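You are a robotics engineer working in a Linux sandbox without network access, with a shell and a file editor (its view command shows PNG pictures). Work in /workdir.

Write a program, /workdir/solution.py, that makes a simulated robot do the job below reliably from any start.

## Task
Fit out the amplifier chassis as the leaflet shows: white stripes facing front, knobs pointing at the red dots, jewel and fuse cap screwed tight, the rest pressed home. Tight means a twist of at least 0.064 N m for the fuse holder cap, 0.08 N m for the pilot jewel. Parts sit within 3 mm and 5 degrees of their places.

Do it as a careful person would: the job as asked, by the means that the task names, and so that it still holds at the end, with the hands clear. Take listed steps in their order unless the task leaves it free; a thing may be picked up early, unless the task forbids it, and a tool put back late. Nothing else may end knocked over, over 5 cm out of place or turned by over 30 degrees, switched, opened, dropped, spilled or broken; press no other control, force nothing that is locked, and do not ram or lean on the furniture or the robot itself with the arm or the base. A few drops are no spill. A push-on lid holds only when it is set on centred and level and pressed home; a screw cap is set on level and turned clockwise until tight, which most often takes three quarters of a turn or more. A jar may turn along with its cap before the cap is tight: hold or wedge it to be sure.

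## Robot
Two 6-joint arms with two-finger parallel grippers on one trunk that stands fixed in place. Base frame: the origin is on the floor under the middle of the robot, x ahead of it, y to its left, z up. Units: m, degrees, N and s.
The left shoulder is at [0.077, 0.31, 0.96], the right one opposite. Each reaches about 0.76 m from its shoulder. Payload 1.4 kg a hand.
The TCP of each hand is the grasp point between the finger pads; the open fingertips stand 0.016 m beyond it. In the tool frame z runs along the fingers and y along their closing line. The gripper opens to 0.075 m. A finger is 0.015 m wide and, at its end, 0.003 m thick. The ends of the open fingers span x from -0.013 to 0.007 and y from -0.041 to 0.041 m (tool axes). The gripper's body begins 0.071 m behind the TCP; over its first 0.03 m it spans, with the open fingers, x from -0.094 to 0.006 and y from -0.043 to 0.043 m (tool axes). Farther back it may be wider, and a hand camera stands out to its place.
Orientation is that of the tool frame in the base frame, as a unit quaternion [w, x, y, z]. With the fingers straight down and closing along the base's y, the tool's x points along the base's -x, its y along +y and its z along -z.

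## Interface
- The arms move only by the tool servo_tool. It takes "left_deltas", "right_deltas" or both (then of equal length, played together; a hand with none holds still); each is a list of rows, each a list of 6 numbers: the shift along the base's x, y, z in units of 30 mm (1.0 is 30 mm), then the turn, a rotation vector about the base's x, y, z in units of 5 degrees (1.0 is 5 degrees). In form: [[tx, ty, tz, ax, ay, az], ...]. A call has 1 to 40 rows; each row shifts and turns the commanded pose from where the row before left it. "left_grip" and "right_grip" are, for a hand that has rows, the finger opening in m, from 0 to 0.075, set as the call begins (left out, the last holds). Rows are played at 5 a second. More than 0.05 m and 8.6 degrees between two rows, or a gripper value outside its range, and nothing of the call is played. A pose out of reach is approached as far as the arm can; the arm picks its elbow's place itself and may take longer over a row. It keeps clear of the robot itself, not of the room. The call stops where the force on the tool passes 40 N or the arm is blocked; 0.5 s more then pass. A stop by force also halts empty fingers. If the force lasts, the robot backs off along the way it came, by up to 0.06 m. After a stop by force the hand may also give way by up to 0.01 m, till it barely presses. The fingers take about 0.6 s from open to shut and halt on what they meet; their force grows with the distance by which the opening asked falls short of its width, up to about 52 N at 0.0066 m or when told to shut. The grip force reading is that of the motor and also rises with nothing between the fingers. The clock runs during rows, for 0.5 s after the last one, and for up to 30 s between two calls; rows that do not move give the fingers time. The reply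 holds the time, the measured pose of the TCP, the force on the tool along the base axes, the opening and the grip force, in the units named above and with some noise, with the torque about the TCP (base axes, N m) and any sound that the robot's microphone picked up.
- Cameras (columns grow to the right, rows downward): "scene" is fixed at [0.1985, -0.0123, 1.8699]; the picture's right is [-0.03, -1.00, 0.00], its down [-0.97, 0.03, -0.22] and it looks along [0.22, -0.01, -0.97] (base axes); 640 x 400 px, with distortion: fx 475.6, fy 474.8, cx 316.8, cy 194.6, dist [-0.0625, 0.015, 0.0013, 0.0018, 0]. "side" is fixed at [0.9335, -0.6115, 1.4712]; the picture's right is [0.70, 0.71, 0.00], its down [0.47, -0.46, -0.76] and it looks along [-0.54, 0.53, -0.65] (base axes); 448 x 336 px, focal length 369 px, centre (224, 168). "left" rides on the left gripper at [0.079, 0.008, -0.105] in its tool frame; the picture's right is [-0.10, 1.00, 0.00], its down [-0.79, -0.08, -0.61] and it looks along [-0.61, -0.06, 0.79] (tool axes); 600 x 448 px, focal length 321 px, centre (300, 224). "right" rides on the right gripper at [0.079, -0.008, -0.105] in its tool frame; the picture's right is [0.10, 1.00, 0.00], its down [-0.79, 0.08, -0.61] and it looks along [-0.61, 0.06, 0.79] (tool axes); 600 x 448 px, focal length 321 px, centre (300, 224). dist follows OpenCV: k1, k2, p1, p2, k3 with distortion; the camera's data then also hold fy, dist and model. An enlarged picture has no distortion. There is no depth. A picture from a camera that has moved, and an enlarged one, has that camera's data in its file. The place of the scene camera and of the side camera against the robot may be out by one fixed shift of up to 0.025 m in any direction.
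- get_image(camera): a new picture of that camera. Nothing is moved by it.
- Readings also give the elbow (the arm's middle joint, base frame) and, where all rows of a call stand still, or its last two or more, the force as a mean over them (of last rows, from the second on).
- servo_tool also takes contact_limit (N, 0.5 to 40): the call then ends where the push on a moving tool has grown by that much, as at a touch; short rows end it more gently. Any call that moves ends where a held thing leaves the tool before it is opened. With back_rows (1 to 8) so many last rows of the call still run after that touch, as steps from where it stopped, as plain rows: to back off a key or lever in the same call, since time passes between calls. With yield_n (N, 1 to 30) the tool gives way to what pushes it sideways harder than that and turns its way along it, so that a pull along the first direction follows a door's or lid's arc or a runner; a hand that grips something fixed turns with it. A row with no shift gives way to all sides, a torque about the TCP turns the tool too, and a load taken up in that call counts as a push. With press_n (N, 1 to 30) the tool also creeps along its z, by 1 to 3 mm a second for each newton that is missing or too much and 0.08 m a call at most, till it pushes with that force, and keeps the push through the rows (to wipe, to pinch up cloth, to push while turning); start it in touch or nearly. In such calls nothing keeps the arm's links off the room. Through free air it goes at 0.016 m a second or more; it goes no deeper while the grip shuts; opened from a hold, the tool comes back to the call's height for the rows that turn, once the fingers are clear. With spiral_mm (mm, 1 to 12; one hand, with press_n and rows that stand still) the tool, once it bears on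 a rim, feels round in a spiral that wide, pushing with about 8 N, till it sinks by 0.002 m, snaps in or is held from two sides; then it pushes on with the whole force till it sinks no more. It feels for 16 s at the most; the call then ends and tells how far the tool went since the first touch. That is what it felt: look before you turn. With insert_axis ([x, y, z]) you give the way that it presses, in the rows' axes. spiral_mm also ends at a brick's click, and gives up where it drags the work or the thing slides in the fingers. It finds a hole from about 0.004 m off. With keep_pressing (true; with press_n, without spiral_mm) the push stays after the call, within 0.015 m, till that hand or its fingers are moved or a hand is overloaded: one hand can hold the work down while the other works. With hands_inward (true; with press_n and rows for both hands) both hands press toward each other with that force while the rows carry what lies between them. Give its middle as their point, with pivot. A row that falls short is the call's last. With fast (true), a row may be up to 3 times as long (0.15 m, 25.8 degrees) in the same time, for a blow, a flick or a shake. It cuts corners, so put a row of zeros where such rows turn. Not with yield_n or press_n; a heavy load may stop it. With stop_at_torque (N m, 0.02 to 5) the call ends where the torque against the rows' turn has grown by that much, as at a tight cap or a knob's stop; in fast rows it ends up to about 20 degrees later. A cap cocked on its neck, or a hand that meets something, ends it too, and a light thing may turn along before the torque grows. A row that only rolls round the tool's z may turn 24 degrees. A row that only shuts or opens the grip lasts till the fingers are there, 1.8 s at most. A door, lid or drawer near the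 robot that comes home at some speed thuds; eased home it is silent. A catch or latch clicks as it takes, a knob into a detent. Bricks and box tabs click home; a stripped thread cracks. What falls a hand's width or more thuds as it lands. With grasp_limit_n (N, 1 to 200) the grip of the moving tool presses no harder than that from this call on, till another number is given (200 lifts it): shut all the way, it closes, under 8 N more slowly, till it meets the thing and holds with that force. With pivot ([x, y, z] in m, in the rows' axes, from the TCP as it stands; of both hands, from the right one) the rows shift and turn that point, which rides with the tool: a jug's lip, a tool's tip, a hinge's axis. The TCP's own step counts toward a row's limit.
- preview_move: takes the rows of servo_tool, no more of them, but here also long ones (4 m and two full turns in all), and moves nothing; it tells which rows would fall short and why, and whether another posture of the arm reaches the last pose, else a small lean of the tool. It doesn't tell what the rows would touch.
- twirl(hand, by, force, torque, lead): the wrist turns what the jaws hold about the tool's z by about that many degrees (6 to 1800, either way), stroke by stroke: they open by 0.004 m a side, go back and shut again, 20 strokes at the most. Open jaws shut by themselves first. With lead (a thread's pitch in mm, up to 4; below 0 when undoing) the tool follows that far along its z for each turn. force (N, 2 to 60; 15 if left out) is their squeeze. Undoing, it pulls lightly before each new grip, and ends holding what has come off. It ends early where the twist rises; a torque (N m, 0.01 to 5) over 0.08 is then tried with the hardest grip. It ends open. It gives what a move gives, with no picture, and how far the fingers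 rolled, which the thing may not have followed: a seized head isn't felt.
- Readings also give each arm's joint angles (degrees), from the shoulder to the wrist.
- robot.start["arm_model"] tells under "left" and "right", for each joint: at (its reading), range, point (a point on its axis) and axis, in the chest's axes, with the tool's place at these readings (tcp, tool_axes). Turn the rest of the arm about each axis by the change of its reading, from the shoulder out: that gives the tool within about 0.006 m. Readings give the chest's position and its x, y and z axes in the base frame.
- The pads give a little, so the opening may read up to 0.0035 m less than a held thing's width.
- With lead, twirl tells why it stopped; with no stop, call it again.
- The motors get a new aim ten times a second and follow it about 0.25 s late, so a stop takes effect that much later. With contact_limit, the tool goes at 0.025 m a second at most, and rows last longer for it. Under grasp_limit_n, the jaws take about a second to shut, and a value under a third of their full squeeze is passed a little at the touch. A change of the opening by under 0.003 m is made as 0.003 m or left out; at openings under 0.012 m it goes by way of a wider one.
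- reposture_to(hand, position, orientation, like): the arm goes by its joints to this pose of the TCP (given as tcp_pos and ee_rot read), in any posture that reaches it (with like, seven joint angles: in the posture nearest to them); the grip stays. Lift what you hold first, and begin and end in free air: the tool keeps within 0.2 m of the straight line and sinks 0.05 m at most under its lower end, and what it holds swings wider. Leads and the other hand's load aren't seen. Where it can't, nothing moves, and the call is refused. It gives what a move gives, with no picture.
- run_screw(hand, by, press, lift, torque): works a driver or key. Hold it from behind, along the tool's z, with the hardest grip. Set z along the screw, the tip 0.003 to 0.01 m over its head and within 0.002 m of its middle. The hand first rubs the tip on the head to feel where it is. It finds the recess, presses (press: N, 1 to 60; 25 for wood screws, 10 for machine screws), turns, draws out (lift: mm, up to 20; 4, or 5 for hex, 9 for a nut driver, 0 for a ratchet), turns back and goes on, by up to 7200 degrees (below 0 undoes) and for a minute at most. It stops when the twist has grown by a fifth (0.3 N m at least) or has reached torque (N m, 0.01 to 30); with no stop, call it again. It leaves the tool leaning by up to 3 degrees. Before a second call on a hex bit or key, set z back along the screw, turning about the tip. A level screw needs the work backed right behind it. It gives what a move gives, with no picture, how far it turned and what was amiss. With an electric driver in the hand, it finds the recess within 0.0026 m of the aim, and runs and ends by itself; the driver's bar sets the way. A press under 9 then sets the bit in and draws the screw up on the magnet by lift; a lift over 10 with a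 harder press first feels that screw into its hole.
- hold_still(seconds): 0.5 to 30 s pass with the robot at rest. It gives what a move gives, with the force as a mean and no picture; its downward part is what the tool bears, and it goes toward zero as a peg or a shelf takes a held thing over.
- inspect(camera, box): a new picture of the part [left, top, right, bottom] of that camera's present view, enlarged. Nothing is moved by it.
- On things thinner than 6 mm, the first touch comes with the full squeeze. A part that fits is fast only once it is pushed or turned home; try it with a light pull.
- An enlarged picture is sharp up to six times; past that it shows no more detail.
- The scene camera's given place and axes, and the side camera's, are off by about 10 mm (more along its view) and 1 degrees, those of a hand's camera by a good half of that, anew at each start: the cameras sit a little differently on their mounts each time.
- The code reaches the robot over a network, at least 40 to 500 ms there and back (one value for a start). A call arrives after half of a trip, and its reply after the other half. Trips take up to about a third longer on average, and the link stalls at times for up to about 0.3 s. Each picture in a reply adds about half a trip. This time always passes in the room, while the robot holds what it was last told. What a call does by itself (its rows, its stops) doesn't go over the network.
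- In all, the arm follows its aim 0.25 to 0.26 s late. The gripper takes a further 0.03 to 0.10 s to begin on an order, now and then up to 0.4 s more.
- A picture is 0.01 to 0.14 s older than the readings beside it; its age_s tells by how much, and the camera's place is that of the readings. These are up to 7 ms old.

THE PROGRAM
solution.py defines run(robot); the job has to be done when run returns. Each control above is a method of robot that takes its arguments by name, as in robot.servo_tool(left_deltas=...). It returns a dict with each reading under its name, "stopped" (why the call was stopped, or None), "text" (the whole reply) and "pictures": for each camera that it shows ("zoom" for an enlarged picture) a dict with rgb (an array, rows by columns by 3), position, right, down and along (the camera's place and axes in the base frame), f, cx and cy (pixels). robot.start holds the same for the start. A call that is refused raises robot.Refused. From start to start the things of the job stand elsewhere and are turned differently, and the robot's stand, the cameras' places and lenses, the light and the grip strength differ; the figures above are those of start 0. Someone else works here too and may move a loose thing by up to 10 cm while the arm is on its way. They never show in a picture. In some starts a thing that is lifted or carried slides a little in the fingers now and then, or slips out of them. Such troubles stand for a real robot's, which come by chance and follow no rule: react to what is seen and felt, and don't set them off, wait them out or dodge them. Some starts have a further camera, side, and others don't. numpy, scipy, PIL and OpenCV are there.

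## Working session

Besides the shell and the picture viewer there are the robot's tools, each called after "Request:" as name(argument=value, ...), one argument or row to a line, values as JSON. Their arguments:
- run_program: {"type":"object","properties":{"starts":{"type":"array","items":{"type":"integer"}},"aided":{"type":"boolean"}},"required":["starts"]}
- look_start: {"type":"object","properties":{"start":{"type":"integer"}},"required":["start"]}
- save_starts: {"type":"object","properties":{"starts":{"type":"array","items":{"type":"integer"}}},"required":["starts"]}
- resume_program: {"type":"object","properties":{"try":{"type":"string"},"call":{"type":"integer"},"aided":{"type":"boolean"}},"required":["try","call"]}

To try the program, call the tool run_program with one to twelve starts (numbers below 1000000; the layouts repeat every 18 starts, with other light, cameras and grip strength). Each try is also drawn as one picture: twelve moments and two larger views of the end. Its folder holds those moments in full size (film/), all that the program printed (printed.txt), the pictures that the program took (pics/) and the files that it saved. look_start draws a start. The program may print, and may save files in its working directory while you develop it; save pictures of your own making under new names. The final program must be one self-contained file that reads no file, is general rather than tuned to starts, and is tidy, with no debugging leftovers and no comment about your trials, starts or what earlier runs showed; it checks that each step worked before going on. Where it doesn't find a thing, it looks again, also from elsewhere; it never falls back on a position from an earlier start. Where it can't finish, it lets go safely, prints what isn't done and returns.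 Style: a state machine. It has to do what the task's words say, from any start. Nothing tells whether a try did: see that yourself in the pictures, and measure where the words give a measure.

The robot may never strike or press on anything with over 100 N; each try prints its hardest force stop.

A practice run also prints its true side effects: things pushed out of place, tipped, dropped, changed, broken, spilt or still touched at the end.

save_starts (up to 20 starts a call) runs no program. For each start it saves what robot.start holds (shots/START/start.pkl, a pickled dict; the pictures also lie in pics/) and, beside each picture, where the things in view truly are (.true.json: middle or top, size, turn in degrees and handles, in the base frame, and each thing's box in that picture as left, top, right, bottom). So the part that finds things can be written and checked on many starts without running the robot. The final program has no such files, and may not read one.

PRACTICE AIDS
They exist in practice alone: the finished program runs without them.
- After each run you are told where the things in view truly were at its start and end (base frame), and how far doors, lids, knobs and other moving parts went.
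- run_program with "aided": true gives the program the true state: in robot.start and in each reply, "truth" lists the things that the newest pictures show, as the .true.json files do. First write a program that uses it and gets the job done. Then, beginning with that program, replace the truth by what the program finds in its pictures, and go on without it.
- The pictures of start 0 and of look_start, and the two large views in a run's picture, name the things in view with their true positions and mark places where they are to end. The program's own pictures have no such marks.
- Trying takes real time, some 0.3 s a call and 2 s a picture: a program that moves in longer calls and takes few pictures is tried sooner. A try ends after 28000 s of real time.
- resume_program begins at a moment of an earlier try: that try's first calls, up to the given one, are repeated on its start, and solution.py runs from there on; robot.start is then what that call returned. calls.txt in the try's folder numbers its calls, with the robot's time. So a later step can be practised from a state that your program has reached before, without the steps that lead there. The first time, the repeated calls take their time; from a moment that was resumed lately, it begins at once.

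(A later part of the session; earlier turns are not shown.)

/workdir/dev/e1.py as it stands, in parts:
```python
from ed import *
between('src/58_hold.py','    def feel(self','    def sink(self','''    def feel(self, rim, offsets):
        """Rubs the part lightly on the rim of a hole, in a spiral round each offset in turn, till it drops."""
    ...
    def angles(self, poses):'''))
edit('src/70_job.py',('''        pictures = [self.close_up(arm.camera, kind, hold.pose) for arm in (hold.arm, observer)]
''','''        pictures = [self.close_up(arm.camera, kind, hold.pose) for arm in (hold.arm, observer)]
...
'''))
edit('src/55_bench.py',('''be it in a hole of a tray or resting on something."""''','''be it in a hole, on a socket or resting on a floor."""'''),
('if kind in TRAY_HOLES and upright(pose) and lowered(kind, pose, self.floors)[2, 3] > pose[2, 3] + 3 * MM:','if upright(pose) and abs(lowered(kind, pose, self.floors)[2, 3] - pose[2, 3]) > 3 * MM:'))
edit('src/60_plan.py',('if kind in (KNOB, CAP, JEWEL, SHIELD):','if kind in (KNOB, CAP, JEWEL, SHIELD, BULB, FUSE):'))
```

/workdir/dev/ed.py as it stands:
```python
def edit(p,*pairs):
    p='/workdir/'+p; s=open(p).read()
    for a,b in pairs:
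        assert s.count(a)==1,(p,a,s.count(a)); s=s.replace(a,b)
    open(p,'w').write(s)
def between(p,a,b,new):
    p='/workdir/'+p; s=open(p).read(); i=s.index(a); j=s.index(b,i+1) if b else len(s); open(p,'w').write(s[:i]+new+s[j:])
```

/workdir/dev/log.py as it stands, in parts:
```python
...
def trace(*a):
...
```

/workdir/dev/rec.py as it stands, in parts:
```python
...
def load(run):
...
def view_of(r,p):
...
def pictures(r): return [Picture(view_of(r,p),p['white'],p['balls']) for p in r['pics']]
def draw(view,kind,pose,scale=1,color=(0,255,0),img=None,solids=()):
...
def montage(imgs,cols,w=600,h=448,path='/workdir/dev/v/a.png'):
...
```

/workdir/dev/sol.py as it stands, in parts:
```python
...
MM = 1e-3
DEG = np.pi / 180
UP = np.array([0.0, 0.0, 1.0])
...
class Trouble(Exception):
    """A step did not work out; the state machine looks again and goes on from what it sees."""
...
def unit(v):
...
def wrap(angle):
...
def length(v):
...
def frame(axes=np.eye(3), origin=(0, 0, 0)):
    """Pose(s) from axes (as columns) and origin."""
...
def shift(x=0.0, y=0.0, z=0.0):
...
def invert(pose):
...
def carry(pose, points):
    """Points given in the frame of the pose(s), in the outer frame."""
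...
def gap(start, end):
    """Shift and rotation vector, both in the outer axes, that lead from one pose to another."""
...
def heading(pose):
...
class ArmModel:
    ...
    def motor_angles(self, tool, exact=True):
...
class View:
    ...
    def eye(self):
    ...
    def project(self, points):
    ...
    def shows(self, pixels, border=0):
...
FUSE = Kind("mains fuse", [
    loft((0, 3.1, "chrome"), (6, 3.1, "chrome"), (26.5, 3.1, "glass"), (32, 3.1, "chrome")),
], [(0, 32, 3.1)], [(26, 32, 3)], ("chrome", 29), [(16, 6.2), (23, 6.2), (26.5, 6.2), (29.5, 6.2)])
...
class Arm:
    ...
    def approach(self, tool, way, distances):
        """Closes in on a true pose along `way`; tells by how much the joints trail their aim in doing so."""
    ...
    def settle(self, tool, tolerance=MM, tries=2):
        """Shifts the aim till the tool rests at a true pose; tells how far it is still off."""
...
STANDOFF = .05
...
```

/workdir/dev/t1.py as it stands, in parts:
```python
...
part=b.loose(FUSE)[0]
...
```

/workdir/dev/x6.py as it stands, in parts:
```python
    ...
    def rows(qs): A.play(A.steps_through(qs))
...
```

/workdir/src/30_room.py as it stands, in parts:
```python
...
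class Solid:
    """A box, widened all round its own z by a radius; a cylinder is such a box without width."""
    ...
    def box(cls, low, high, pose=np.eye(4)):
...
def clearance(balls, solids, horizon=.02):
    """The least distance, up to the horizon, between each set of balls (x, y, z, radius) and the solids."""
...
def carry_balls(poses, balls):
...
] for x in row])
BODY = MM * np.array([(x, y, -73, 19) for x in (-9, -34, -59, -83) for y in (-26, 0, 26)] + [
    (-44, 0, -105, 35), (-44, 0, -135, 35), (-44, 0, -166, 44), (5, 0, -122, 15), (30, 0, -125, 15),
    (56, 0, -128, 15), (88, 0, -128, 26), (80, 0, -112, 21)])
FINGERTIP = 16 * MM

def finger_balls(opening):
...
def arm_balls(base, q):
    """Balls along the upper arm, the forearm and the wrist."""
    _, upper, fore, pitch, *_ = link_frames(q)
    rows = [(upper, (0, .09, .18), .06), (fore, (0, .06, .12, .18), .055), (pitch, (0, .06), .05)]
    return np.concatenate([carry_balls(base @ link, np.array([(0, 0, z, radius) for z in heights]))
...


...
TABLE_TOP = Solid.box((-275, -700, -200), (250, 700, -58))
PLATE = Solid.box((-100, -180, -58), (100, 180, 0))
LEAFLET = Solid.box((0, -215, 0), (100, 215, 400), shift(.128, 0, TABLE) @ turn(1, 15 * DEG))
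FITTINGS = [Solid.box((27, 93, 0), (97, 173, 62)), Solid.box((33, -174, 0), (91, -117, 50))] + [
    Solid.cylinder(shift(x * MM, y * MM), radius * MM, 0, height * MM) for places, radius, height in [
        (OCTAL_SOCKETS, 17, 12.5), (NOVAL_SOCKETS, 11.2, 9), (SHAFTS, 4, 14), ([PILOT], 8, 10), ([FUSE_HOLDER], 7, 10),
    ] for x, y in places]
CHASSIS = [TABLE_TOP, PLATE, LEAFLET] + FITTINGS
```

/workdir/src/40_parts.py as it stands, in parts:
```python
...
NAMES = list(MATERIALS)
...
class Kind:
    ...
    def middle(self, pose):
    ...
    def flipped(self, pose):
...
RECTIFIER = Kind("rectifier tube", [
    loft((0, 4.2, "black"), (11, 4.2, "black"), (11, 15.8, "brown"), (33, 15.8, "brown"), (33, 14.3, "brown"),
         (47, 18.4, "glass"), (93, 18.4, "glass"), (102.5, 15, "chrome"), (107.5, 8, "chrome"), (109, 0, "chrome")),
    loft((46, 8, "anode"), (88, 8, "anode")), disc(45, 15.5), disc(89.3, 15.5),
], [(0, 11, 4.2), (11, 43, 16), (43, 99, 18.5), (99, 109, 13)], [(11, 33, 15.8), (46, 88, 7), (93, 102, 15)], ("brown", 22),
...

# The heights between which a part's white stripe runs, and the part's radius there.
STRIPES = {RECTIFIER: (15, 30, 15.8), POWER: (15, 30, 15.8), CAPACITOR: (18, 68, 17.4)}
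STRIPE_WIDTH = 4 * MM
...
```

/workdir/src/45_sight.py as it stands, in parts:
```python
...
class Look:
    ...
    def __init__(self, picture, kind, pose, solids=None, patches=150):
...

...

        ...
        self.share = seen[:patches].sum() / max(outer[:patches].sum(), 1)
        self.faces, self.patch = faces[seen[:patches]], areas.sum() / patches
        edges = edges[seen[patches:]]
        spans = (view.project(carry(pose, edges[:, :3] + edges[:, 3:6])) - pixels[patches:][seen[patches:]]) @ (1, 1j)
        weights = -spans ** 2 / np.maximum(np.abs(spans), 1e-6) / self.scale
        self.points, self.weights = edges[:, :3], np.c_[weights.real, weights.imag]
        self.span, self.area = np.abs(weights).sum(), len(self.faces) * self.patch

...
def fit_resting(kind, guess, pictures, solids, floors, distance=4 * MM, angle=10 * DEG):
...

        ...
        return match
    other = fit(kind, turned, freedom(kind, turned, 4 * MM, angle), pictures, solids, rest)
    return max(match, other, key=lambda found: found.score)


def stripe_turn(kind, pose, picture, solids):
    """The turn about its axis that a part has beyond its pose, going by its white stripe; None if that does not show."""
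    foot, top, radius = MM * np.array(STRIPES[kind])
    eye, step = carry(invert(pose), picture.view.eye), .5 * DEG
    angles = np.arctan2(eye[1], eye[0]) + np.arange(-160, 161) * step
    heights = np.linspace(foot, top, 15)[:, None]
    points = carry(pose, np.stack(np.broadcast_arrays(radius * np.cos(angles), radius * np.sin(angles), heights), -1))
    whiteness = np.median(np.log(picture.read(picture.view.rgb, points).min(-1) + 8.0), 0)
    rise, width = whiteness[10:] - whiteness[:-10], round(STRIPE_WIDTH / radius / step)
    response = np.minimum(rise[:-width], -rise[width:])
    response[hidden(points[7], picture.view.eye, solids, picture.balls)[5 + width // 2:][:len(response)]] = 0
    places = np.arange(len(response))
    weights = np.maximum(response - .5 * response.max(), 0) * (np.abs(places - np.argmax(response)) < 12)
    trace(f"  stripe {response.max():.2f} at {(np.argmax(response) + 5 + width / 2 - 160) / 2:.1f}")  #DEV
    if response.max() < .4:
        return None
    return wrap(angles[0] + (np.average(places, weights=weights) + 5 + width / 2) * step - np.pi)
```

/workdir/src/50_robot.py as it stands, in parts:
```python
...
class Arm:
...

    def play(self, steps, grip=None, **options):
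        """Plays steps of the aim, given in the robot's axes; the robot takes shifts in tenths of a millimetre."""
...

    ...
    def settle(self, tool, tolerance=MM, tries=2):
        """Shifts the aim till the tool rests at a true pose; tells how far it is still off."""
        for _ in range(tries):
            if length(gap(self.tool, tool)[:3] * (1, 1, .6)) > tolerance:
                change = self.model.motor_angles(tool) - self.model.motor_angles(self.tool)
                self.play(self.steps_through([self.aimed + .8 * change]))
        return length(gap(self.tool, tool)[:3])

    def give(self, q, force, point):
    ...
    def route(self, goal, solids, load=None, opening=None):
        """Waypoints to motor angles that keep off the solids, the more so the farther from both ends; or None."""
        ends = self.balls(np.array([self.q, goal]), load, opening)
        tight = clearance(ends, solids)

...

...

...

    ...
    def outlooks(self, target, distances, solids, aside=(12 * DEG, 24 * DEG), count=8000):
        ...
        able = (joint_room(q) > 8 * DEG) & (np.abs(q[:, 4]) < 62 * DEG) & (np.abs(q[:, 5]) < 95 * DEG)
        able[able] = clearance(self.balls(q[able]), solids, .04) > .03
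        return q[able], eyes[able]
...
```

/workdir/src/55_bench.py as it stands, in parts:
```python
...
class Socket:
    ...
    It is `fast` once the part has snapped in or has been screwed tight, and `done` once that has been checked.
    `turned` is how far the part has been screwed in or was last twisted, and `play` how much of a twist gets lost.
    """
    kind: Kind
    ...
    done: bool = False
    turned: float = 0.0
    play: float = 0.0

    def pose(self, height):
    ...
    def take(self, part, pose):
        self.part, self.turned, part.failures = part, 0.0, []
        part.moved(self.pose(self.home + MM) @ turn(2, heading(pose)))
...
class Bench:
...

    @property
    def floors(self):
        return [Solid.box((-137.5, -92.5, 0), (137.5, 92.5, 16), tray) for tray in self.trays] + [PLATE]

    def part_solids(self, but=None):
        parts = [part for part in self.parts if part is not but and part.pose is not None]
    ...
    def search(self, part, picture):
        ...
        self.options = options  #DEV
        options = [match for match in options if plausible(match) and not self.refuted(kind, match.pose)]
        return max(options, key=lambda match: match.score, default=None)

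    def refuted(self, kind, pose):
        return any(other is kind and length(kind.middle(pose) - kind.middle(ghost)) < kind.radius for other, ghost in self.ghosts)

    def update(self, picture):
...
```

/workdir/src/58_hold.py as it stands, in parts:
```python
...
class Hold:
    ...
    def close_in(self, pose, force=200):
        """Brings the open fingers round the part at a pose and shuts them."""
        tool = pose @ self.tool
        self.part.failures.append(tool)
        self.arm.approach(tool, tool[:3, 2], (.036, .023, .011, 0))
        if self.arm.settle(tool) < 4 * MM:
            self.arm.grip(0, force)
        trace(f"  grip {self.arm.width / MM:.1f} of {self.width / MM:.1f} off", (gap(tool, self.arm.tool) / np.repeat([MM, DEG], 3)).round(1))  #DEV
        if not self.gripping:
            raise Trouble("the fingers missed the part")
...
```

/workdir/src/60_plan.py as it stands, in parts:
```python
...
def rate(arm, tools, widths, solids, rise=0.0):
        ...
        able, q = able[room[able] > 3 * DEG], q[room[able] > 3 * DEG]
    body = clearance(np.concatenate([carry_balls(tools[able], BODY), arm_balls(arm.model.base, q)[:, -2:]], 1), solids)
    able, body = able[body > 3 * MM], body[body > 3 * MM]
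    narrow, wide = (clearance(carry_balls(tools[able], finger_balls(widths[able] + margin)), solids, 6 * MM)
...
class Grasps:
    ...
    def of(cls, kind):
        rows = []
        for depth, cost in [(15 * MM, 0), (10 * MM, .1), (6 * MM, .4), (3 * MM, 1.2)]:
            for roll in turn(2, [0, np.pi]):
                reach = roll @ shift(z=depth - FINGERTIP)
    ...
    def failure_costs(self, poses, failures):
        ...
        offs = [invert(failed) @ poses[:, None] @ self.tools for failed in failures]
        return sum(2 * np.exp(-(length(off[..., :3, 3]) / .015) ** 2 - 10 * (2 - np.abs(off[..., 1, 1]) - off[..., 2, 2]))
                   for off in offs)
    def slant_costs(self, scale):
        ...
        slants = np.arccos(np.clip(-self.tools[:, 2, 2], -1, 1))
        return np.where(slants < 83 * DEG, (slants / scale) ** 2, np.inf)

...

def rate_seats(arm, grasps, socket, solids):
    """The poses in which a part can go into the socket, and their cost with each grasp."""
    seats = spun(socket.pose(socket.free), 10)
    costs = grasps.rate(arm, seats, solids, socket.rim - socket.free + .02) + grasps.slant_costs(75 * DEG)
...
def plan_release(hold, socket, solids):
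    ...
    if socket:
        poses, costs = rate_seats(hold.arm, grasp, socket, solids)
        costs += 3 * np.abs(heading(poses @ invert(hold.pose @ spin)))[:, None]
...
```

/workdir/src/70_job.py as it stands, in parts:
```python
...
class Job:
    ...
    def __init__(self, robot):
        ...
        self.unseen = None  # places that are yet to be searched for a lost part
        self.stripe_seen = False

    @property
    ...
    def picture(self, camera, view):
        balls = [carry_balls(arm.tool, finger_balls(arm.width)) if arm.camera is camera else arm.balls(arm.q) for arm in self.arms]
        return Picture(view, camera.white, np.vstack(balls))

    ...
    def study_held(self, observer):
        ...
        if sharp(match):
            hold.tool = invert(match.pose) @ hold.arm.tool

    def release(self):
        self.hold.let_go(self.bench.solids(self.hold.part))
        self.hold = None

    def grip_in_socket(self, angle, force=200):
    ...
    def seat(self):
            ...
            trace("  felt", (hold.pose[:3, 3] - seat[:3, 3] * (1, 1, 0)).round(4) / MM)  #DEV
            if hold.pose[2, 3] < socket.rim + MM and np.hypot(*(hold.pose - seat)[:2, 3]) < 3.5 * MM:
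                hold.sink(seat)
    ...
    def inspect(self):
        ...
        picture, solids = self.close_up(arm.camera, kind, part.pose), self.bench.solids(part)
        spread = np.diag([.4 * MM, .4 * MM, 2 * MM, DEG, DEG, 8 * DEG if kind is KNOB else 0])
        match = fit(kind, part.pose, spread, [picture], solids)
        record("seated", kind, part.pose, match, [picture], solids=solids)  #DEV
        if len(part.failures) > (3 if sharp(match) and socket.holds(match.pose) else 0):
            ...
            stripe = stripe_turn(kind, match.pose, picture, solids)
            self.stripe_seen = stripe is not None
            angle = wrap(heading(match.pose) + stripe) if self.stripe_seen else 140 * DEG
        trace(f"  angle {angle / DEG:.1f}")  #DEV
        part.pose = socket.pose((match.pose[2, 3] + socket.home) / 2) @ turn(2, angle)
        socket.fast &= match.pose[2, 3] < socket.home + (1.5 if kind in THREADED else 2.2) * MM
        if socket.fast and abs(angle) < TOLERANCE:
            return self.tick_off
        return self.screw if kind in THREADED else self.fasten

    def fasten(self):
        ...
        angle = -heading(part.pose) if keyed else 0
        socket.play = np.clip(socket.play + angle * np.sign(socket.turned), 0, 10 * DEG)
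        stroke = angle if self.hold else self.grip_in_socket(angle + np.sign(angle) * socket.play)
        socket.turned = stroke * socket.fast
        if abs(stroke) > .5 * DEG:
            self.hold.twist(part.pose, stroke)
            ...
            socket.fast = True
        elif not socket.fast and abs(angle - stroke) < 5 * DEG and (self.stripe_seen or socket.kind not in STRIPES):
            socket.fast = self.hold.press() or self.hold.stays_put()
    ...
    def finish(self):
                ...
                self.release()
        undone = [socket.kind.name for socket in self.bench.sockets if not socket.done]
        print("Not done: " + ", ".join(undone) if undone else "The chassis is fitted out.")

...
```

```bash
cd /workdir/dev; cat > e2.py <<'EOF'
from ed import *
edit('src/40_parts.py',
("STRIPES = {RECTIFIER: (15, 30, 15.8), POWER: (15, 30, 15.8), CAPACITOR: (18, 68, 17.4)}","STRIPES = {RECTIFIER: (15, 30, 16.4), POWER: (15, 30, 16.4), CAPACITOR: (18, 68, 18)}"),
("# The heights between which a part's white stripe runs, and the part's radius there.","# The heights between which a part's white stripe runs, and how far that is from its axis."))
edit('src/45_sight.py',
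("""        self.faces, self.patch = faces[seen[:patches]], areas.sum() / patches
""","""        faces, self.patch = faces[seen[:patches]], areas.sum() / patches
        normals, rays = unit(faces[:, 3:6]), unit(eye - faces[:, :3])
        mirrors_ground = (2 * (normals * rays).sum(1)[:, None] * normals - rays) @ pose[2, :3] < 0
        self.faces = faces[~mirrors_ground | (faces[:, 6] != NAMES.index("silver"))]
"""),
("np.abs(weights).sum(), len(self.faces) * self.patch","np.abs(weights).sum(), len(faces) * self.patch"),
("""    other = fit(kind, turned, freedom(kind, turned, 4 * MM, angle), pictures, solids, rest)
    return max(match, other, key=lambda found: found.score)

""","""    other = fit(kind, turned, freedom(kind, turned, 4 * MM, angle), pictures, solids, rest)
    best, other = sorted([match, other], key=lambda found: -found.score)
    return other if kind is SHIELD and wrong_way_round(best.pose, pictures, solids) else best


def wall(pose, eye, radius, heights, angles):
    \"\"\"A grid of points on the wall of a part, at angles from where that faces the eye; and those angles in its frame.\"\"\"
    x, y, _ = carry(invert(pose), eye)
    angles = np.arctan2(y, x) + angles
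    points = np.broadcast_arrays(radius * np.cos(angles), radius * np.sin(angles), heights[:, None])
    return carry(pose, np.stack(points, -1)), angles


def wrong_way_round(pose, pictures, solids):
    \"\"\"Whether the bead that runs round a shield near its open end shows at the other end instead.\"\"\"
    evidence = 0
    for picture in pictures:
        view = picture.view
        points = wall(pose, view.eye, SHIELD.radius, np.linspace(0, SHIELD.length, 125), np.linspace(-50, 50, 21) * DEG)[0]
        grey = np.log(picture.read(cv2.GaussianBlur(view.rgb.mean(-1, np.float32), (0, 0), .7), points) + 10)
        ripples = np.abs(grey[:-6] + grey[6:] - 2 * grey[3:-3])
        beads = points[[18, -19]]
        seen = view.shows(view.project(beads), 8) & ~hidden(beads.reshape(-1, 3), view.eye, solids, picture.balls).reshape(2, -1)
        seen = seen.all(0) & (abs(unit(view.eye - SHIELD.middle(pose)) @ pose[:3, 2]) < .93)
        if seen.sum() > 8:
            foot, top = (np.median(rows[11:22, seen].max(0)) + .02 for rows in (ripples, ripples[::-1]))
            evidence += np.log(top / foot)
    trace(f"  bead {-evidence:.1f}") if len(pictures) > 1 else 0  #DEV
    return evidence > .6

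"""),
("""    eye, step = carry(invert(pose), picture.view.eye), .5 * DEG
    angles = np.arctan2(eye[1], eye[0]) + np.arange(-160, 161) * step
    heights = np.linspace(foot, top, 15)[:, None]
    points = carry(pose, np.stack(np.broadcast_arrays(radius * np.cos(angles), radius * np.sin(angles), heights), -1))
""","""    step = .5 * DEG
    points, angles = wall(pose, picture.view.eye, radius, np.linspace(foot, top, 15), np.arange(-160, 161) * step)
"""))
edit('src/30_room.py',
("[(upper, (0, .09, .18), .06)","[(upper, (.09, .18), .06)"),
("CHASSIS = [TABLE_TOP, PLATE, LEAFLET] + FITTINGS\n","CHASSIS = [TABLE_TOP, PLATE, LEAFLET] + FITTINGS\n# The beam that carries the arms, in the robot's frame, with the room that the robot keeps from it.\nBEAM = Solid.box((-100, -430, 760), (180, 430, 875))\n"))
edit('src/50_robot.py',
("""    def play(self, steps""","""    @property
    def beam(self):
        return BEAM.moved(self.model.base @ invert(self.origin))

    def play(self, steps"""),
("""            if length(gap(self.tool, tool)[:3] * (1, 1, .6)) > tolerance:
                change = self.model.motor_angles(tool) - self.model.motor_angles(self.tool)
                self.play(self.steps_through([self.aimed + .8 * change]))
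        return length(gap(self.tool, tool)[:3])
""","""            if miss() > tolerance:
                change = self.model.motor_angles(tool) - self.model.motor_angles(self.tool)
                self.play(self.steps_through([self.aimed + .8 * change]))
        return miss()
"""),
("""tells how far it is still off.\"\"\"
""","""tells how far it is still off; its height counts less.\"\"\"
        def miss():
            return length(gap(self.tool, tool)[:3] * (1, 1, .5))

"""),
("""        ends = self.balls(np.array([self.q, goal]), load, opening)
""","""        ends, solids = self.balls(np.array([self.q, goal]), load, opening), [*solids, self.beam]
"""),
("clearance(self.balls(q[able]), solids, .04) > .03","clearance(self.balls(q[able]), [*solids, self.beam], .04) > .03"))
edit('src/60_plan.py',
("""    body = clearance(np.concatenate([carry_balls(tools[able], BODY), arm_balls(arm.model.base, q)[:, -2:]], 1), solids)
""","""    body = np.concatenate([carry_balls(tools[able], BODY), arm_balls(arm.model.base, q)[:, -2:]], 1)
    backed = carry_balls(tools[able] @ shift(z=-STANDOFF), BODY)
    body = np.minimum(clearance(body, [*solids, arm.beam]), clearance(backed, [arm.beam]))
"""),
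("slants < 83 * DEG","slants < 88 * DEG"),
("def rate_seats(arm, grasps, socket, solids):","def rate_seats(arm, grasps, socket, solids, step=10):"),
("spun(socket.pose(socket.free), 10)","spun(socket.pose(socket.free), step)"),
("rate_seats(hold.arm, grasp, socket, solids)","rate_seats(hold.arm, grasp, socket, solids, 2)"),
("return sum(2 * np.exp(-(length(off[..., :3, 3]) / .015) ** 2 - 10 *","return sum(3 * np.exp(-(length(off[..., :3, 3]) / .015) ** 2 - 6 *"))
edit('src/55_bench.py',
("""    `turned` is how far the part has been screwed in or was last twisted, and `play` how much of a twist gets lost.
""","""    `screwed` is how far the part has been screwed in. `twists` are those given to it since it is fast, `play` is
    how much of such a twist gets lost, and `angle` how far it was last seen turned from its place.
"""),
("""    turned: float = 0.0
    play: float = 0.0
""","""    screwed: float = 0.0
    twists: list = field(default_factory=list)
    play: float = 0.0
    angle: float = 0.0
"""),
("self.part, self.turned, part.failures = part, 0.0, []","self.part, self.screwed, part.failures = part, 0.0, []"),
("""        options = [match for match in options if plausible(match) and not self.refuted(kind, match.pose)]
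""","""        options = [match for match in options if plausible(match) and self.possible(kind, match.pose)]
"""),
("""    def refuted(self, kind, pose):
        return any(other is kind and length(kind.middle(pose) - kind.middle(ghost)) < kind.radius for other, ghost in self.ghosts)
""","""    def possible(self, kind, pose):
        \"\"\"Whether there is room for a part at a pose, and a close look has not already found it missing there.\"\"\"
        ghosts = [kind.middle(ghost) for other, ghost in self.ghosts if other is kind]
        core = carry_balls(pose, kind.balls * (1, 1, 1, .3))
        return (clearance(core, FITTINGS + self.part_solids()) > 0
                and all(length(kind.middle(pose) - ghost) > kind.radius for ghost in ghosts))
"""))
edit('src/70_job.py',
("""        balls = [carry_balls(arm.tool, finger_balls(arm.width)) if arm.camera is camera else arm.balls(arm.q) for arm in self.arms]
""","""        balls = [carry_balls(arm.tool, np.vstack([finger_balls(arm.width), KNUCKLES])) if arm.camera is camera
                 else arm.balls(arm.q) for arm in self.arms]
"""),
("""            hold.tool = invert(match.pose) @ hold.arm.tool

""","""            hold.tool = invert(match.pose) @ hold.arm.tool
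            if kind is SHIELD and wrong_way_round(match.pose, pictures, solids):
                hold.tool = invert(kind.flipped(match.pose)) @ hold.arm.tool
                raise Trouble("the shield is held upside down")

"""),
("np.hypot(*(hold.pose - seat)[:2, 3]) < 3.5 * MM:","np.hypot(*(hold.pose - seat)[:2, 3]) < 5 * MM:"),
("""        spread = np.diag([.4 * MM, .4 * MM, 2 * MM, DEG, DEG, 8 * DEG if kind is KNOB else 0])
        match = fit(kind, part.pose, spread, [picture], solids)
""","""        spread = np.diag([.3 * MM, .3 * MM, 2.5 * MM, 1.5 * DEG, 1.5 * DEG, 8 * DEG if kind is KNOB else 0])
        spread[3:5, :3] = np.cross(spread[3:5, 3:], UP * kind.length / 2)  # it tilts about its foot
        match = fit(kind, part.pose, spread, [picture], solids, colour=30, rounds=5)
"""),
("""        if socket.fast and abs(angle) < TOLERANCE:
            return self.tick_off
""","""        socket.angle, rigid = angle, kind in (RECTIFIER, POWER) or len(socket.twists) > 5
        if socket.fast and (abs(angle) < TOLERANCE or rigid):
            return self.tick_off
"""),
("""        socket.play = np.clip(socket.play + angle * np.sign(socket.turned), 0, 10 * DEG)
""","""        if socket.twists:
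            socket.play = np.clip(socket.play + angle * np.sign(socket.twists[-1]), 0, 10 * DEG)
"""),
("""        socket.turned = stroke * socket.fast
""","""        if socket.fast:
            socket.twists.append(stroke)
"""),
("(self.stripe_seen or socket.kind not in STRIPES):","(abs(angle) < 10 * DEG or socket.kind is KNOB):"),
("""            self.stripe_seen = stripe is not None
            angle = wrap(heading(match.pose) + stripe) if self.stripe_seen else 140 * DEG
""","""            angle = 140 * DEG if stripe is None else wrap(heading(match.pose) + stripe)
"""),
("        self.stripe_seen = False\n",""),
("if not socket.done]\n        print","if not socket.done or abs(socket.angle) > 5 * DEG]\n        print"))
s=open('/workdir/src/70_job.py').read().replace('socket.turned','socket.screwed'); open('/workdir/src/70_job.py','w').write(s)
edit('src/30_room.py',
("""BODY = MM * np.array([(x, y, -73, 19) for x in (-9, -34, -59, -83) for y in (-26, 0, 26)] + [
    (-44, 0, -105, 35), (-44, 0, -135, 35), (-44, 0, -166, 44), (5, 0, -122, 15), (30, 0, -125, 15),
    (56, 0, -128, 15), (88, 0, -128, 26), (80, 0, -112, 21)])
""","""KNUCKLES = MM * np.array([(x, y, -73, 19) for x in (-9, -34, -59, -83) for y in (-26, 0, 26)])
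BODY = np.vstack([KNUCKLES, MM * np.array([
    (-44, 0, -105, 35), (-44, 0, -135, 35), (-44, 0, -166, 44), (5, 0, -122, 15), (30, 0, -125, 15),
    (56, 0, -128, 15), (88, 0, -128, 26), (80, 0, -112, 21)])])
"""))
EOF
python3 e2.py && python3 build.py log.py
cat > st4.py <<'EOF'
from rec import *
import collections
from multiprocessing import Pool
cv2.setNumThreads(1)
Q=[];seen=set()
for run in sorted(glob.glob('/workdir/runs/02[5-9]*')+glob.glob('/workdir/runs/03*')):
    if not os.path.exists(run+'/records.pkl'): continue
    for r in load(os.path.basename(run)):
        m=r['match']
        if not m or r['name'] not in('seen','search') or r['kind']!='tube shield' or r['truth'] is None or m['share']<.3: continue
        mid=r['K'].middle(m['pose']); cam='scene' if r['pics'][0]['pose'][2,3]>.8 else 'hand'
        k=(run,r['name'],*(mid/.02).round(),cam)
        if k in seen: continue
        seen.add(k); r['key']=(r['name'],cam,'up' if upright(m['pose']) else 'ly',bool(length(mid-r['truth']['p'])<.008)); Q.append(r)
def one(i):
    r=Q[i]; m=judge(SHIELD,r['match']['pose'],pictures(r),CHASSIS); return m.edges,m.colours
if __name__=='__main__':
    with Pool(2) as p: res=p.map(one,range(len(Q)))
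    D=collections.defaultdict(list)
    for r,x in zip(Q,res): D[r['key']].append(x)
    for k in sorted(D):
        v=np.array(D[k]); s=v[:,0]+.3*v[:,1]
        print(*k,len(v),' '.join(f'{a:.2f}/{b:.2f}' for a,b in v[np.argsort(s if k[3] else -s)[:10]]))
EOF
export OMP_NUM_THREADS=1 OPENBLAS_NUM_THREADS=1; python3 st4.py
```

```text
2434 lines
search hand ly False 15 0.14/0.74 0.22/0.47 0.12/0.64 0.11/0.68 0.10/0.67 0.10/0.68 0.13/0.50 0.12/0.50 0.11/0.46 0.10/0.42
search scene ly False 8 0.35/0.70 0.29/0.69 0.19/0.75 0.19/0.71 0.18/0.73 0.18/0.73 0.21/0.37 0.10/0.27
search scene ly True 99 0.18/0.40 0.17/0.46 0.16/0.49 0.18/0.49 0.16/0.55 0.20/0.49 0.16/0.63 0.24/0.36 0.22/0.49 0.19/0.59
search scene up False 3 0.17/0.25 0.10/0.39 0.12/0.00
search scene up True 4 0.30/0.53 0.32/0.58 0.30/0.65 0.35/0.52
seen hand ly False 17 0.14/0.65 0.13/0.61 0.12/0.63 0.14/0.52 0.13/0.50 0.06/0.67 0.06/0.66 0.08/0.55 0.08/0.56 0.06/0.62
seen hand ly True 33 0.08/0.70 0.21/0.29 0.16/0.48 0.12/0.70 0.16/0.62 0.18/0.57 0.18/0.57 0.17/0.66 0.20/0.61 0.21/0.67
seen hand up False 2 0.16/0.02 0.06/-0.02
seen hand up True 9 0.22/0.09 0.23/0.09 0.25/0.10 0.26/0.07 0.26/0.06 0.29/0.12 0.30/0.14 0.32/0.15 0.45/0.44
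seen scene ly False 1 0.06/0.22
seen scene ly True 36 0.18/0.39 0.15/0.60 0.22/0.42 0.16/0.63 0.18/0.63 0.18/0.63 0.19/0.63 0.20/0.60 0.22/0.56 0.23/0.58
seen scene up False 4 0.12/0.33 0.09/0.42 0.11/0.28 0.13/-0.01
seen scene up True 7 0.26/0.49 0.26/0.50 0.27/0.48 0.26/0.58 0.31/0.47 0.29/0.55 0.29/0.59
```

```bash
cd /workdir/dev; cat > v3.py <<'EOF'
from st4 import *
imgs=[]
for r in Q:
    if not r['key'][3] and r['key'][0]=='search':
        p=r['pics'][0]; v=view_of(r,p); im=draw(v,r['K'],r['match']['pose'])
        if im.shape[1]>700:
            u=v.project(SHIELD.middle(r['match']['pose'])).astype(int); im=im[max(u[1]-110,0):u[1]+110,max(u[0]-150,0):u[0]+150]; im=cv2.resize(im,None,fx=2,fy=2)
        im=np.ascontiguousarray(im); cv2.putText(im,f"{r['run'][-2:]} {r['n']} e{r['match']['edges']:.2f} {(SHIELD.middle(r['match']['pose'])/MM).round()}",(5,25),0,.8,(255,255,0),2); imgs.append(im)
montage(imgs[:30],6,320,240)
EOF
python3 v3.py
```

```text
(no output)
```

View /workdir/dev/v/a.png

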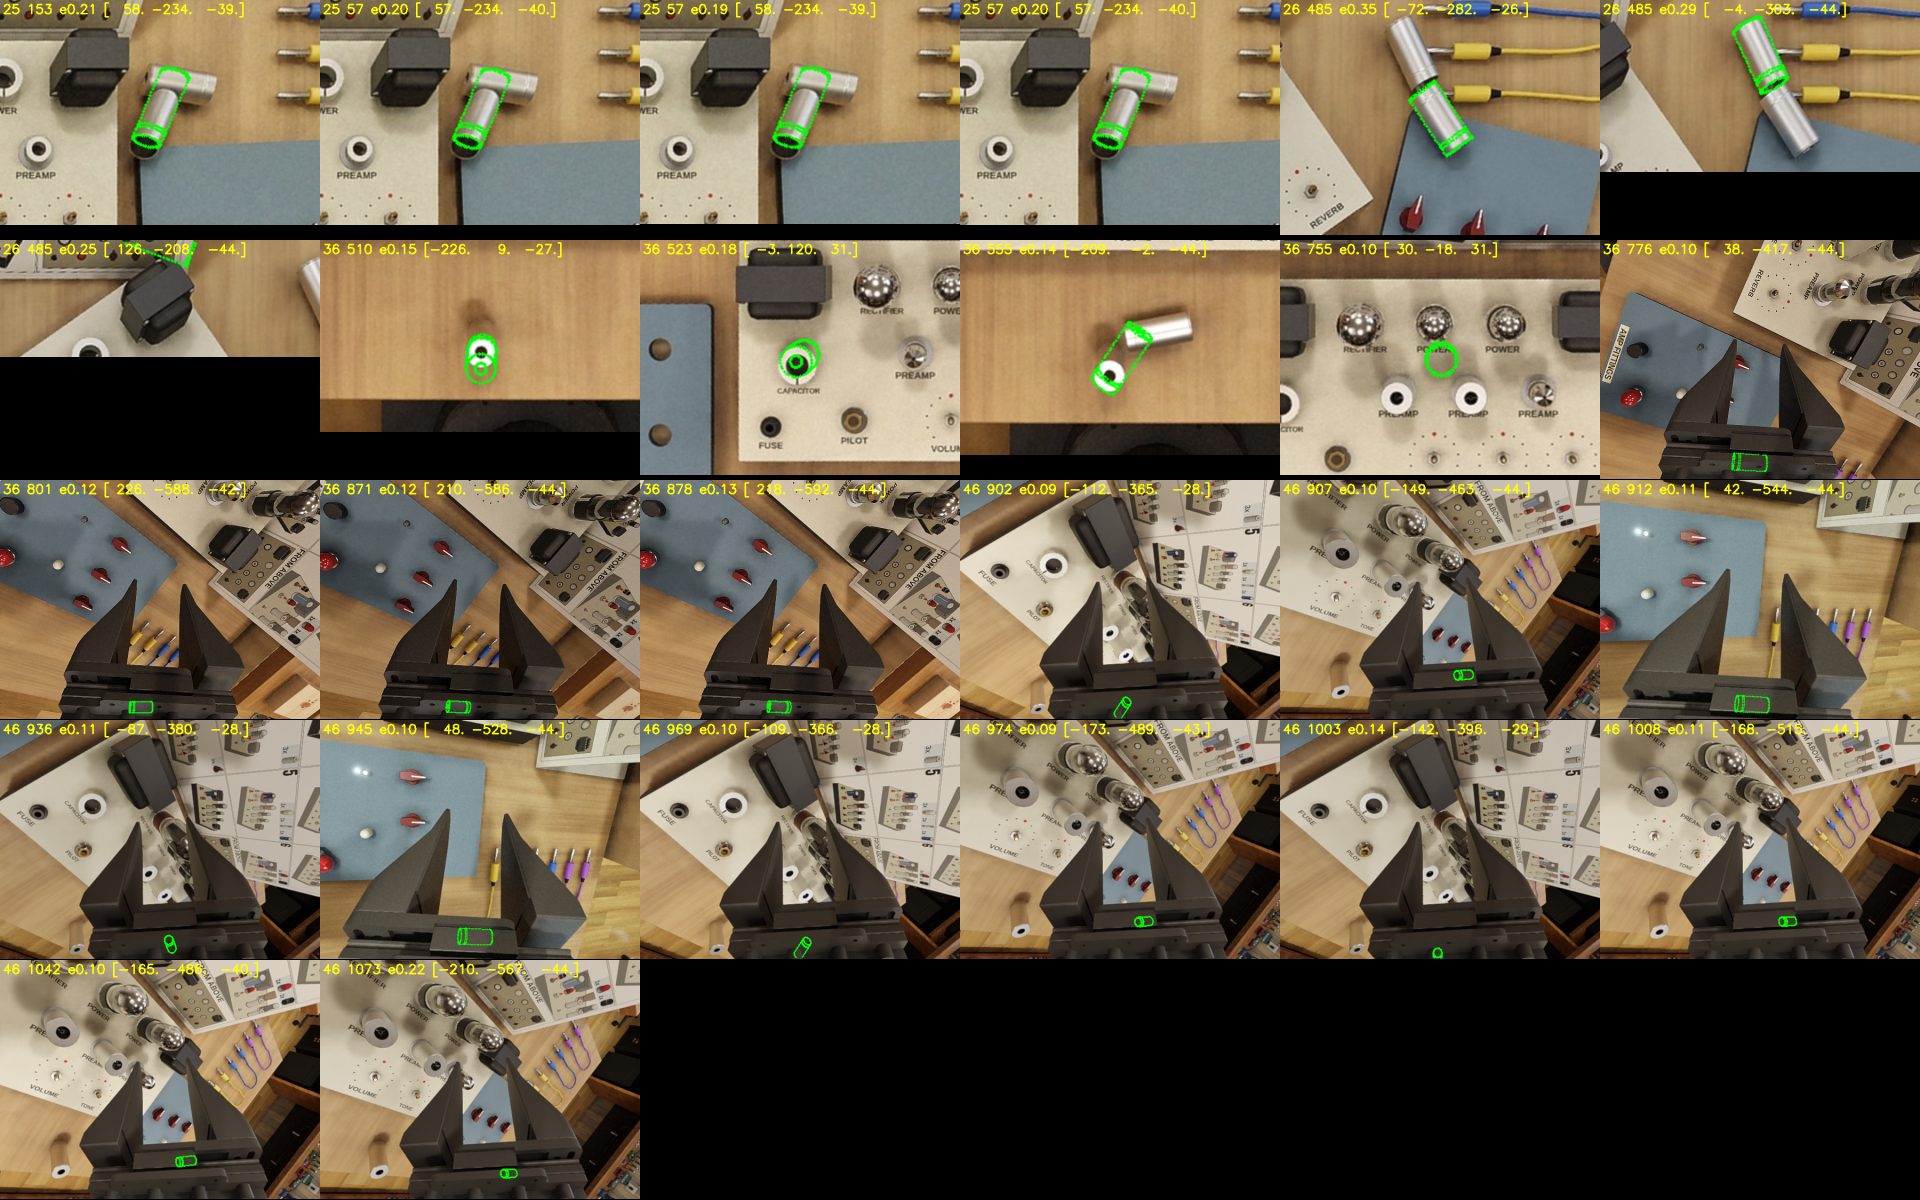

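```bash
cd /workdir/dev; cat t1.py | head -30; cat > e3.py <<'EOF'
from ed import *
edit('src/60_plan.py',
("""        rows = []
        for depth, cost in [(15 * MM, 0), (10 * MM, .1), (6 * MM, .4), (3 * MM, 1.2)]:
""","""        rows, depths = [], [(15 * MM, 0), (10 * MM, .1), (6 * MM, .4), (3 * MM, 1.2)]
        for depth, cost in depths + [(1.5 * MM, 1.5), (0, 1.8)] * (kind is FUSE):
"""))
edit('src/58_hold.py',
("""        tool = pose @ self.tool
        self.part.failures.append(tool)
        self.arm.approach(tool, tool[:3, 2], (.036, .023, .011, 0))
        if self.arm.settle(tool) < 4 * MM:
""","""        tool = pose @ self.tool
        self.part.failures.append(tool)
        if self.part.kind is FUSE and not upright(pose):
            tool = shift(z=-2.5 * MM) @ tool  # so thin a part is taken with the fingertips on the ground
        self.arm.approach(tool, tool[:3, 2], (.036, .023, .011, 0))
        if self.arm.settle(tool) < 4 * MM:
"""))
EOF
python3 e3.py; python3 build.py log.py; python3 t1.py 2>&1 | tail -20 | cut -c1-200
```

```text
from sol import *
import sol
sol.trace=print
class A: pass
arms=[]
for s,k in SIDES.items():
    a=A(); a.side=s; a.model=ArmModel(ROUGH_BASE@shift(.06,.3*k,.96),np.eye(4)); arms.append(a)
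b=Bench(); g=Grasps.of(FUSE); print(len(g.tools)); print((OFFSETS/MM).round(1)[:2].tolist(),(SPIRAL/MM).round(1)[:9].tolist())
part=b.loose(FUSE)[0]
for spot in [(-.15,-.1),(-.12,-.3),(-.05,0.)]:
  for yaw in (0,50,90):
    part.pose=lowered(FUSE,shift(*spot,0)@turn(2,yaw*DEG)@turn(1,90*DEG),b.floors)
    print(spot,yaw,part.pose[2,3].round(4),[rate_picks(a,g,part,b)[1].min().round(1) for a in arms])
    plan_carry(arms,g,[part],b.sockets[10],b)
2436 lines
816
[[[0.0, 0.0], [-0.3, 1.1], [-1.3, -0.8]], [[-0.3, 0.3], [-0.5, -1.1], [1.6, -0.3]]] [[0.0, 0.0], [0.0, 0.0], [2.0, 0.0], [1.1, 1.0], [-1.1, 1.1], [-2.4, 0.0], [-1.2, -1.3], [1.3, -1.4], [2.7, -0.0]]
Traceback (most recent call last):
  File "/workdir/dev/t1.py", line 13, in <module>
    print(spot,yaw,part.pose[2,3].round(4),[rate_picks(a,g,part,b)[1].min().round(1) for a in arms])
                                            ~~~~~~~~~~^^^^^^^^^^^^
  File "/workdir/dev/sol.py", line 1841, in rate_picks
    return spins, grasps.rate(arm, poses, bench.solids(part), LIFT) + grasps.failure_costs(poses, part.failures)
                  ~~~~~~~~~~~^^^^^^^^^^^^^^^^^^^^^^^^^^^^^^^^^^^^^^
  File "/workdir/dev/sol.py", line 1799, in rate
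    return rate(arm, tools, self.widths, solids, rise) + self.costs + 4 * tools[..., 2, 1] ** 2
           ~~~~^^^^^^^^^^^^^^^^^^^^^^^^^^^^^^^^^^^^^^^
  File "/workdir/dev/sol.py", line 1761, in rate
    body = np.minimum(clearance(body, [*solids, arm.beam]), clearance(backed, [arm.beam]))
                                                ^^^^^^^^
AttributeError: 'A' object has no attribute 'beam'
```

```bash
cd /workdir/dev; sed -i 's/; arms.append(a)/; a.beam=BEAM.moved(ROUGH_BASE); arms.append(a)/' t1.py; python3 t1.py 2>&1 | tail -18 | cut -c1-200; cat mock.py | cut -c1-200 | head -90
```

```text
(-0.15, -0.1) 0 -0.0549 [np.float64(3.1), np.float64(2.4)]
plan mains fuse [-134. -100.  -55.] right slant 110 tool [-15.   0.  18.] roll 0.00 start 2.41 total 11.71 via [-210. -100.  -55.] [-0.5  0.9  0. ]
(-0.15, -0.1) 50 -0.0549 [np.float64(2.3), np.float64(2.4)]
plan mains fuse [-140.  -88.  -55.] left slant 90 tool [-16.   0.  30.] roll 0.17 start 2.33 total 11.19 via [-210.  150.  -55.] [-0.5 -0.9  0. ]
(-0.15, -0.1) 90 -0.0549 [np.float64(2.4), np.float64(2.0)]
plan mains fuse [-150.  -84.  -55.] left slant 63 tool [-14.   0.  37.] roll -0.00 start 2.88 total 5.53 direct
(-0.12, -0.3) 0 -0.0389 [np.float64(inf), np.float64(2.0)]
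plan mains fuse [-104. -300.  -39.] right slant 90 tool [-14.   0.  16.] roll 0.00 start 1.96 total 10.79 via [-210. -100.  -55.] [-0.5  0.9  0. ]
(-0.12, -0.3) 50 -0.0389 [np.float64(inf), np.float64(2.0)]
plan mains fuse [-110. -288.  -39.] right slant 90 tool [-14.   0.  16.] roll 0.00 start 1.95 total 10.78 via [-210. -100.  -55.] [-0.5  0.9  0. ]
(-0.12, -0.3) 90 -0.0389 [np.float64(inf), np.float64(1.9)]
plan mains fuse [-120. -284.  -39.] right slant 70 tool [-15.   0.  32.] roll -0.34 start 4.16 total 6.88 direct
(-0.05, 0.0) 0 0.0031 [np.float64(3.2), np.float64(3.2)]
plan mains fuse [-34.   0.   3.] left slant 120 tool [-14.   0.   8.] roll 0.00 start 3.18 total 13.18 via [-210.  150.  -55.] [-0. -1.  0.]
(-0.05, 0.0) 50 0.0031 [np.float64(2.9), np.float64(3.1)]
plan mains fuse [-40.  12.   3.] left slant 100 tool [-16.   0.  13.] roll 0.17 start 2.86 total 11.79 via [-210.  150.  -55.] [-0.5 -0.9  0. ]
(-0.05, 0.0) 90 0.0031 [np.float64(2.5), np.float64(3.6)]
plan mains fuse [-50.  16.   3.] left slant 63 tool [-14.   0.  37.] roll 0.00 start 2.59 total 5.15 direct
"kinematic dry run of the job: no vision, perfect arm"
from data import *
import sol, traceback, collections
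from multiprocessing import Pool
from scipy.spatial.transform import Rotation as Rot
cv2.setNumThreads(1)
from f4 import small
sol.STIFFNESS=sol.STIFFNESS*30
BN=pickle.load(open('bench.pkl','rb')); S0=pickle.load(open('/workdir/shots/0/start.pkl','rb'))
class Mock:
    class Refused(Exception): pass
    def __init__(s):
        s.start=S0; s.n=0; s.t=0; s.w={k:.075 for k in SIDES}; s.aim={}; s.turned=0
        for k in SIDES:
            w,*v=S0[k+'_ee_rot']; s.aim[k]=frame(Rot.from_quat([*v,w]).as_matrix(),S0[k+'_tcp_pos'])
    def reply(s,text='',stopped=None):
        s.n+=1; r=dict(text=text,stopped=stopped,t=s.t)
        for k in SIDES:
            x=Rot.from_matrix(s.aim[k][:3,:3]).as_quat(); r[k+'_ee_rot']=[x[3],*x[:3]]; r[k+'_tcp_pos']=s.aim[k][:3,3]; r[k+'_grip_width']=s.w[k]; r[k+'_joint angles']=[0]*7; r[k+'_wrist_torque']=[0,0
        return r
    def servo_tool(s,**o):
        stop=None
        for k in SIDES:
            if k+'_deltas' in o:
                rows=np.array(o[k+'_deltas'])*Arm.ROW; m=3 if o.get('fast') else 1
                assert len(rows)<=40 and length(rows[:,:3]).max()<.05*m and length(rows[:,3:]).max()<8.6*DEG*m
                for r in rows: s.aim[k]=advance(s.aim[k],r)
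                s.t+=.2*len(rows)+.7
                q=inverse(invert(shift(.06,.3*SIDES[k],.96))@s.aim[k])
                if joint_room(q)<-1*DEG and not o.get('fast'): sol.trace('!! limit',k,(q/DEG).round())
                if k+'_grip' in o: s.w[k]=o[k+'_grip'] or (s.job.hold.width-.001 if s.job.hold else 0); s.t+=.5
                if 'stop_at_torque' in o:
                    stop='torque'
                    for r in rows[::-1]: s.aim[k]=advance(s.aim[k],-r)
        return s.reply('heard: snap' if o.get('fast') else '',stop)
    def reposture_to(s,**o): return s.reply()
    def inspect(s,camera,box):
        s.t+=.2; p=dict(S0['pictures'][camera])
        if camera in SIDES:
            a=s.job.arms[list(SIDES).index(camera)]; T=s.aim[camera]@a.model.nominal_mount
            p.update(position=T[:3,3],right=T[:3,0],down=T[:3,1],along=T[:3,2])
        r=s.reply(); r['pictures']=dict(zoom=p); return r
def one(n):
    sol.print=lambda *a:None
    s=survey(n); R=Mock(); J=R.job=Job(R); B=J.bench; log=[]; sol.trace=lambda *a:log.append(' '.join(map(str,a))); rng=np.random.default_rng(n)
    true=shift(-.585,-s['yc'],-.797)
    J.scene.pose=true@J.scene.whole.pose; J.scene.register=lambda L:True; J.scene.map=lambda *a:s['table']
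    for c in (J.scene,*[a.camera for a in J.arms]): c.whites=[s['white']]
    J.lettering.refine=lambda v,*a:(v.pose,np.eye(6)*1e-8,30); J.lettering.locate=J.lettering.refine; J.lettering.drift=lambda v:None
    B.trays=BN[n]['trays']; B.parts=[Part(KINDS[k],p) for k,p in BN[n]['parts']]; B.find_clutter(Picture(small(s['table'],.625),s['white']))
    B.find_trays=B.find_clutter=lambda p:None; mem={}
    def update(p):
        for part in B.loose():
            if part.pose is None and part in mem: part.moved(mem.pop(part))
    B.update=update
    pd=sol.plan_drag
    def drag(arms,g,part,b):
        r=pd(arms,g,part,b)
        if r: mem[part]=shift(*r[2]*.92)@part.pose
        return r
    sol.plan_drag=drag
    good=lambda p:Match(p,1,.5,.5,1)
    sol.fit=lambda kind,g,*a,**k:good(g); B.refit=lambda part,pics:good(part.pose); B.search=lambda *a:None
    seen={}
    def st(kind,pose,*a):
        if J.socket not in seen: seen[J.socket]=1; a=rng.uniform(-3.1,3.1); return wrap(a-heading(pose)) if abs(a)<1.2 else None
        return 0 if J.stripe_seen else rng.uniform(-1,1)
    sol.stripe_turn=st
    t0=time.process_time()
    try: J.run()
    except Exception: log.append('!!'+traceback.format_exc()[-500:])
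    sol.plan_drag=pd
    T=collections.Counter(); last=None
    for l in log:
        if l.startswith('=='):
            t=float(l.split('t=')[1])
            if last: T[last[0]]+=t-last[1]
            last=l.split()[1],t
    out=[]; cur=''
    for l in log:
        if l.startswith('=='): cur=l
        if VERB: out.append(l)
        elif l.startswith('!!'): out.append(f'   {cur} {l}')
    return out[:4000 if VERB else 3]+[f'{n} done {sum(s.done for s in B.sockets)} t={R.t:.0f} calls {R.n} cpu {time.process_time()-t0:.0f} '+' '.join(f'{k}:{v:.0f}' for k,v in T.items())]
VERB='-v' in sys.argv
if __name__=='__main__':
    for o in Pool(2).map(one,[int(a) for a in sys.argv[1:] if a!='-v'] or STARTS,1): print('\n'.join(o))
```

```bash
cd /workdir/dev; python3 - <<'EOF'
from ed import *
edit('dev/mock.py',("return 0 if J.stripe_seen else rng.uniform(-1,1)","seen[J.socket]+=1; return 0 if seen[J.socket]>2 else rng.uniform(-1,1)"),
("    sol.stripe_turn=st\n","    sol.stripe_turn=st; sol.wrong_way_round=lambda *a:False\n"))
EOF
export OMP_NUM_THREADS=1 OPENBLAS_NUM_THREADS=1; timeout 570 python3 mock.py 2>&1 | cut -c1-230
```

```text
0 done 17 t=1839 calls 958 cpu 49 calibrate:73 survey:131 choose:4 pick:265 put_down:53 seat:725 inspect:51 fasten:302 tick_off:0 screw:225
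19 done 17 t=1832 calls 947 cpu 48 calibrate:74 survey:137 choose:6 pick:263 put_down:52 seat:728 inspect:50 fasten:283 tick_off:0 screw:229
20 done 17 t=1830 calls 963 cpu 51 calibrate:75 survey:136 choose:3 pick:260 seat:721 inspect:47 fasten:296 tick_off:0 put_down:50 screw:233
21 done 17 t=1892 calls 983 cpu 58 calibrate:73 survey:163 choose:3 pick:300 put_down:71 seat:718 inspect:57 fasten:251 tick_off:0 drag:19 screw:227
22 done 17 t=1811 calls 944 cpu 43 calibrate:73 survey:133 choose:5 pick:254 seat:715 inspect:52 fasten:306 tick_off:0 put_down:37 screw:226
23 done 17 t=1833 calls 953 cpu 48 calibrate:73 survey:143 choose:2 pick:266 seat:721 inspect:54 fasten:294 tick_off:0 put_down:49 screw:226
24 done 17 t=1828 calls 944 cpu 45 calibrate:78 survey:143 choose:5 pick:278 put_down:67 seat:723 inspect:46 fasten:254 tick_off:0 screw:223
25 done 17 t=1805 calls 928 cpu 43 calibrate:73 survey:128 choose:5 pick:248 put_down:41 seat:723 inspect:55 fasten:302 tick_off:0 screw:225
26 done 17 t=1837 calls 951 cpu 49 calibrate:73 survey:150 choose:3 pick:278 seat:718 inspect:49 fasten:265 tick_off:0 put_down:64 screw:226
27 done 17 t=1837 calls 948 cpu 45 calibrate:74 survey:143 choose:4 pick:262 put_down:56 seat:721 inspect:53 fasten:288 tick_off:0 screw:226
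28 done 17 t=1974 calls 1034 cpu 61 calibrate:73 survey:168 choose:6 pick:322 put_down:101 seat:717 inspect:56 fasten:278 tick_off:0 drag:18 screw:225
29 done 17 t=1824 calls 955 cpu 47 calibrate:75 survey:135 choose:5 pick:276 seat:720 inspect:39 fasten:274 tick_off:0 put_down:60 screw:236
30 done 17 t=1819 calls 949 cpu 44 calibrate:75 survey:113 choose:4 pick:236 seat:733 inspect:51 fasten:343 tick_off:0 put_down:27 screw:232
31 done 17 t=1803 calls 927 cpu 48 calibrate:73 survey:136 choose:2 pick:267 put_down:52 seat:722 inspect:50 fasten:265 tick_off:0 screw:225
   == put_down rectifier tube #49 t=85 !! Trouble no clear way for the arm #49
32 done 17 t=1869 calls 972 cpu 52 calibrate:73 survey:155 choose:4 pick:298 put_down:74 recover:1 seat:708 inspect:57 fasten:264 tick_off:0 screw:225
33 done 17 t=1778 calls 920 cpu 42 calibrate:73 survey:135 choose:3 pick:255 put_down:39 seat:712 inspect:50 fasten:282 tick_off:0 screw:224
34 done 17 t=1821 calls 942 cpu 47 calibrate:73 survey:142 choose:4 pick:265 put_down:48 seat:717 inspect:58 fasten:278 tick_off:0 screw:226
35 done 17 t=1852 calls 980 cpu 49 calibrate:75 survey:143 choose:4 pick:276 put_down:64 seat:714 inspect:47 fasten:287 tick_off:0 screw:233
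```

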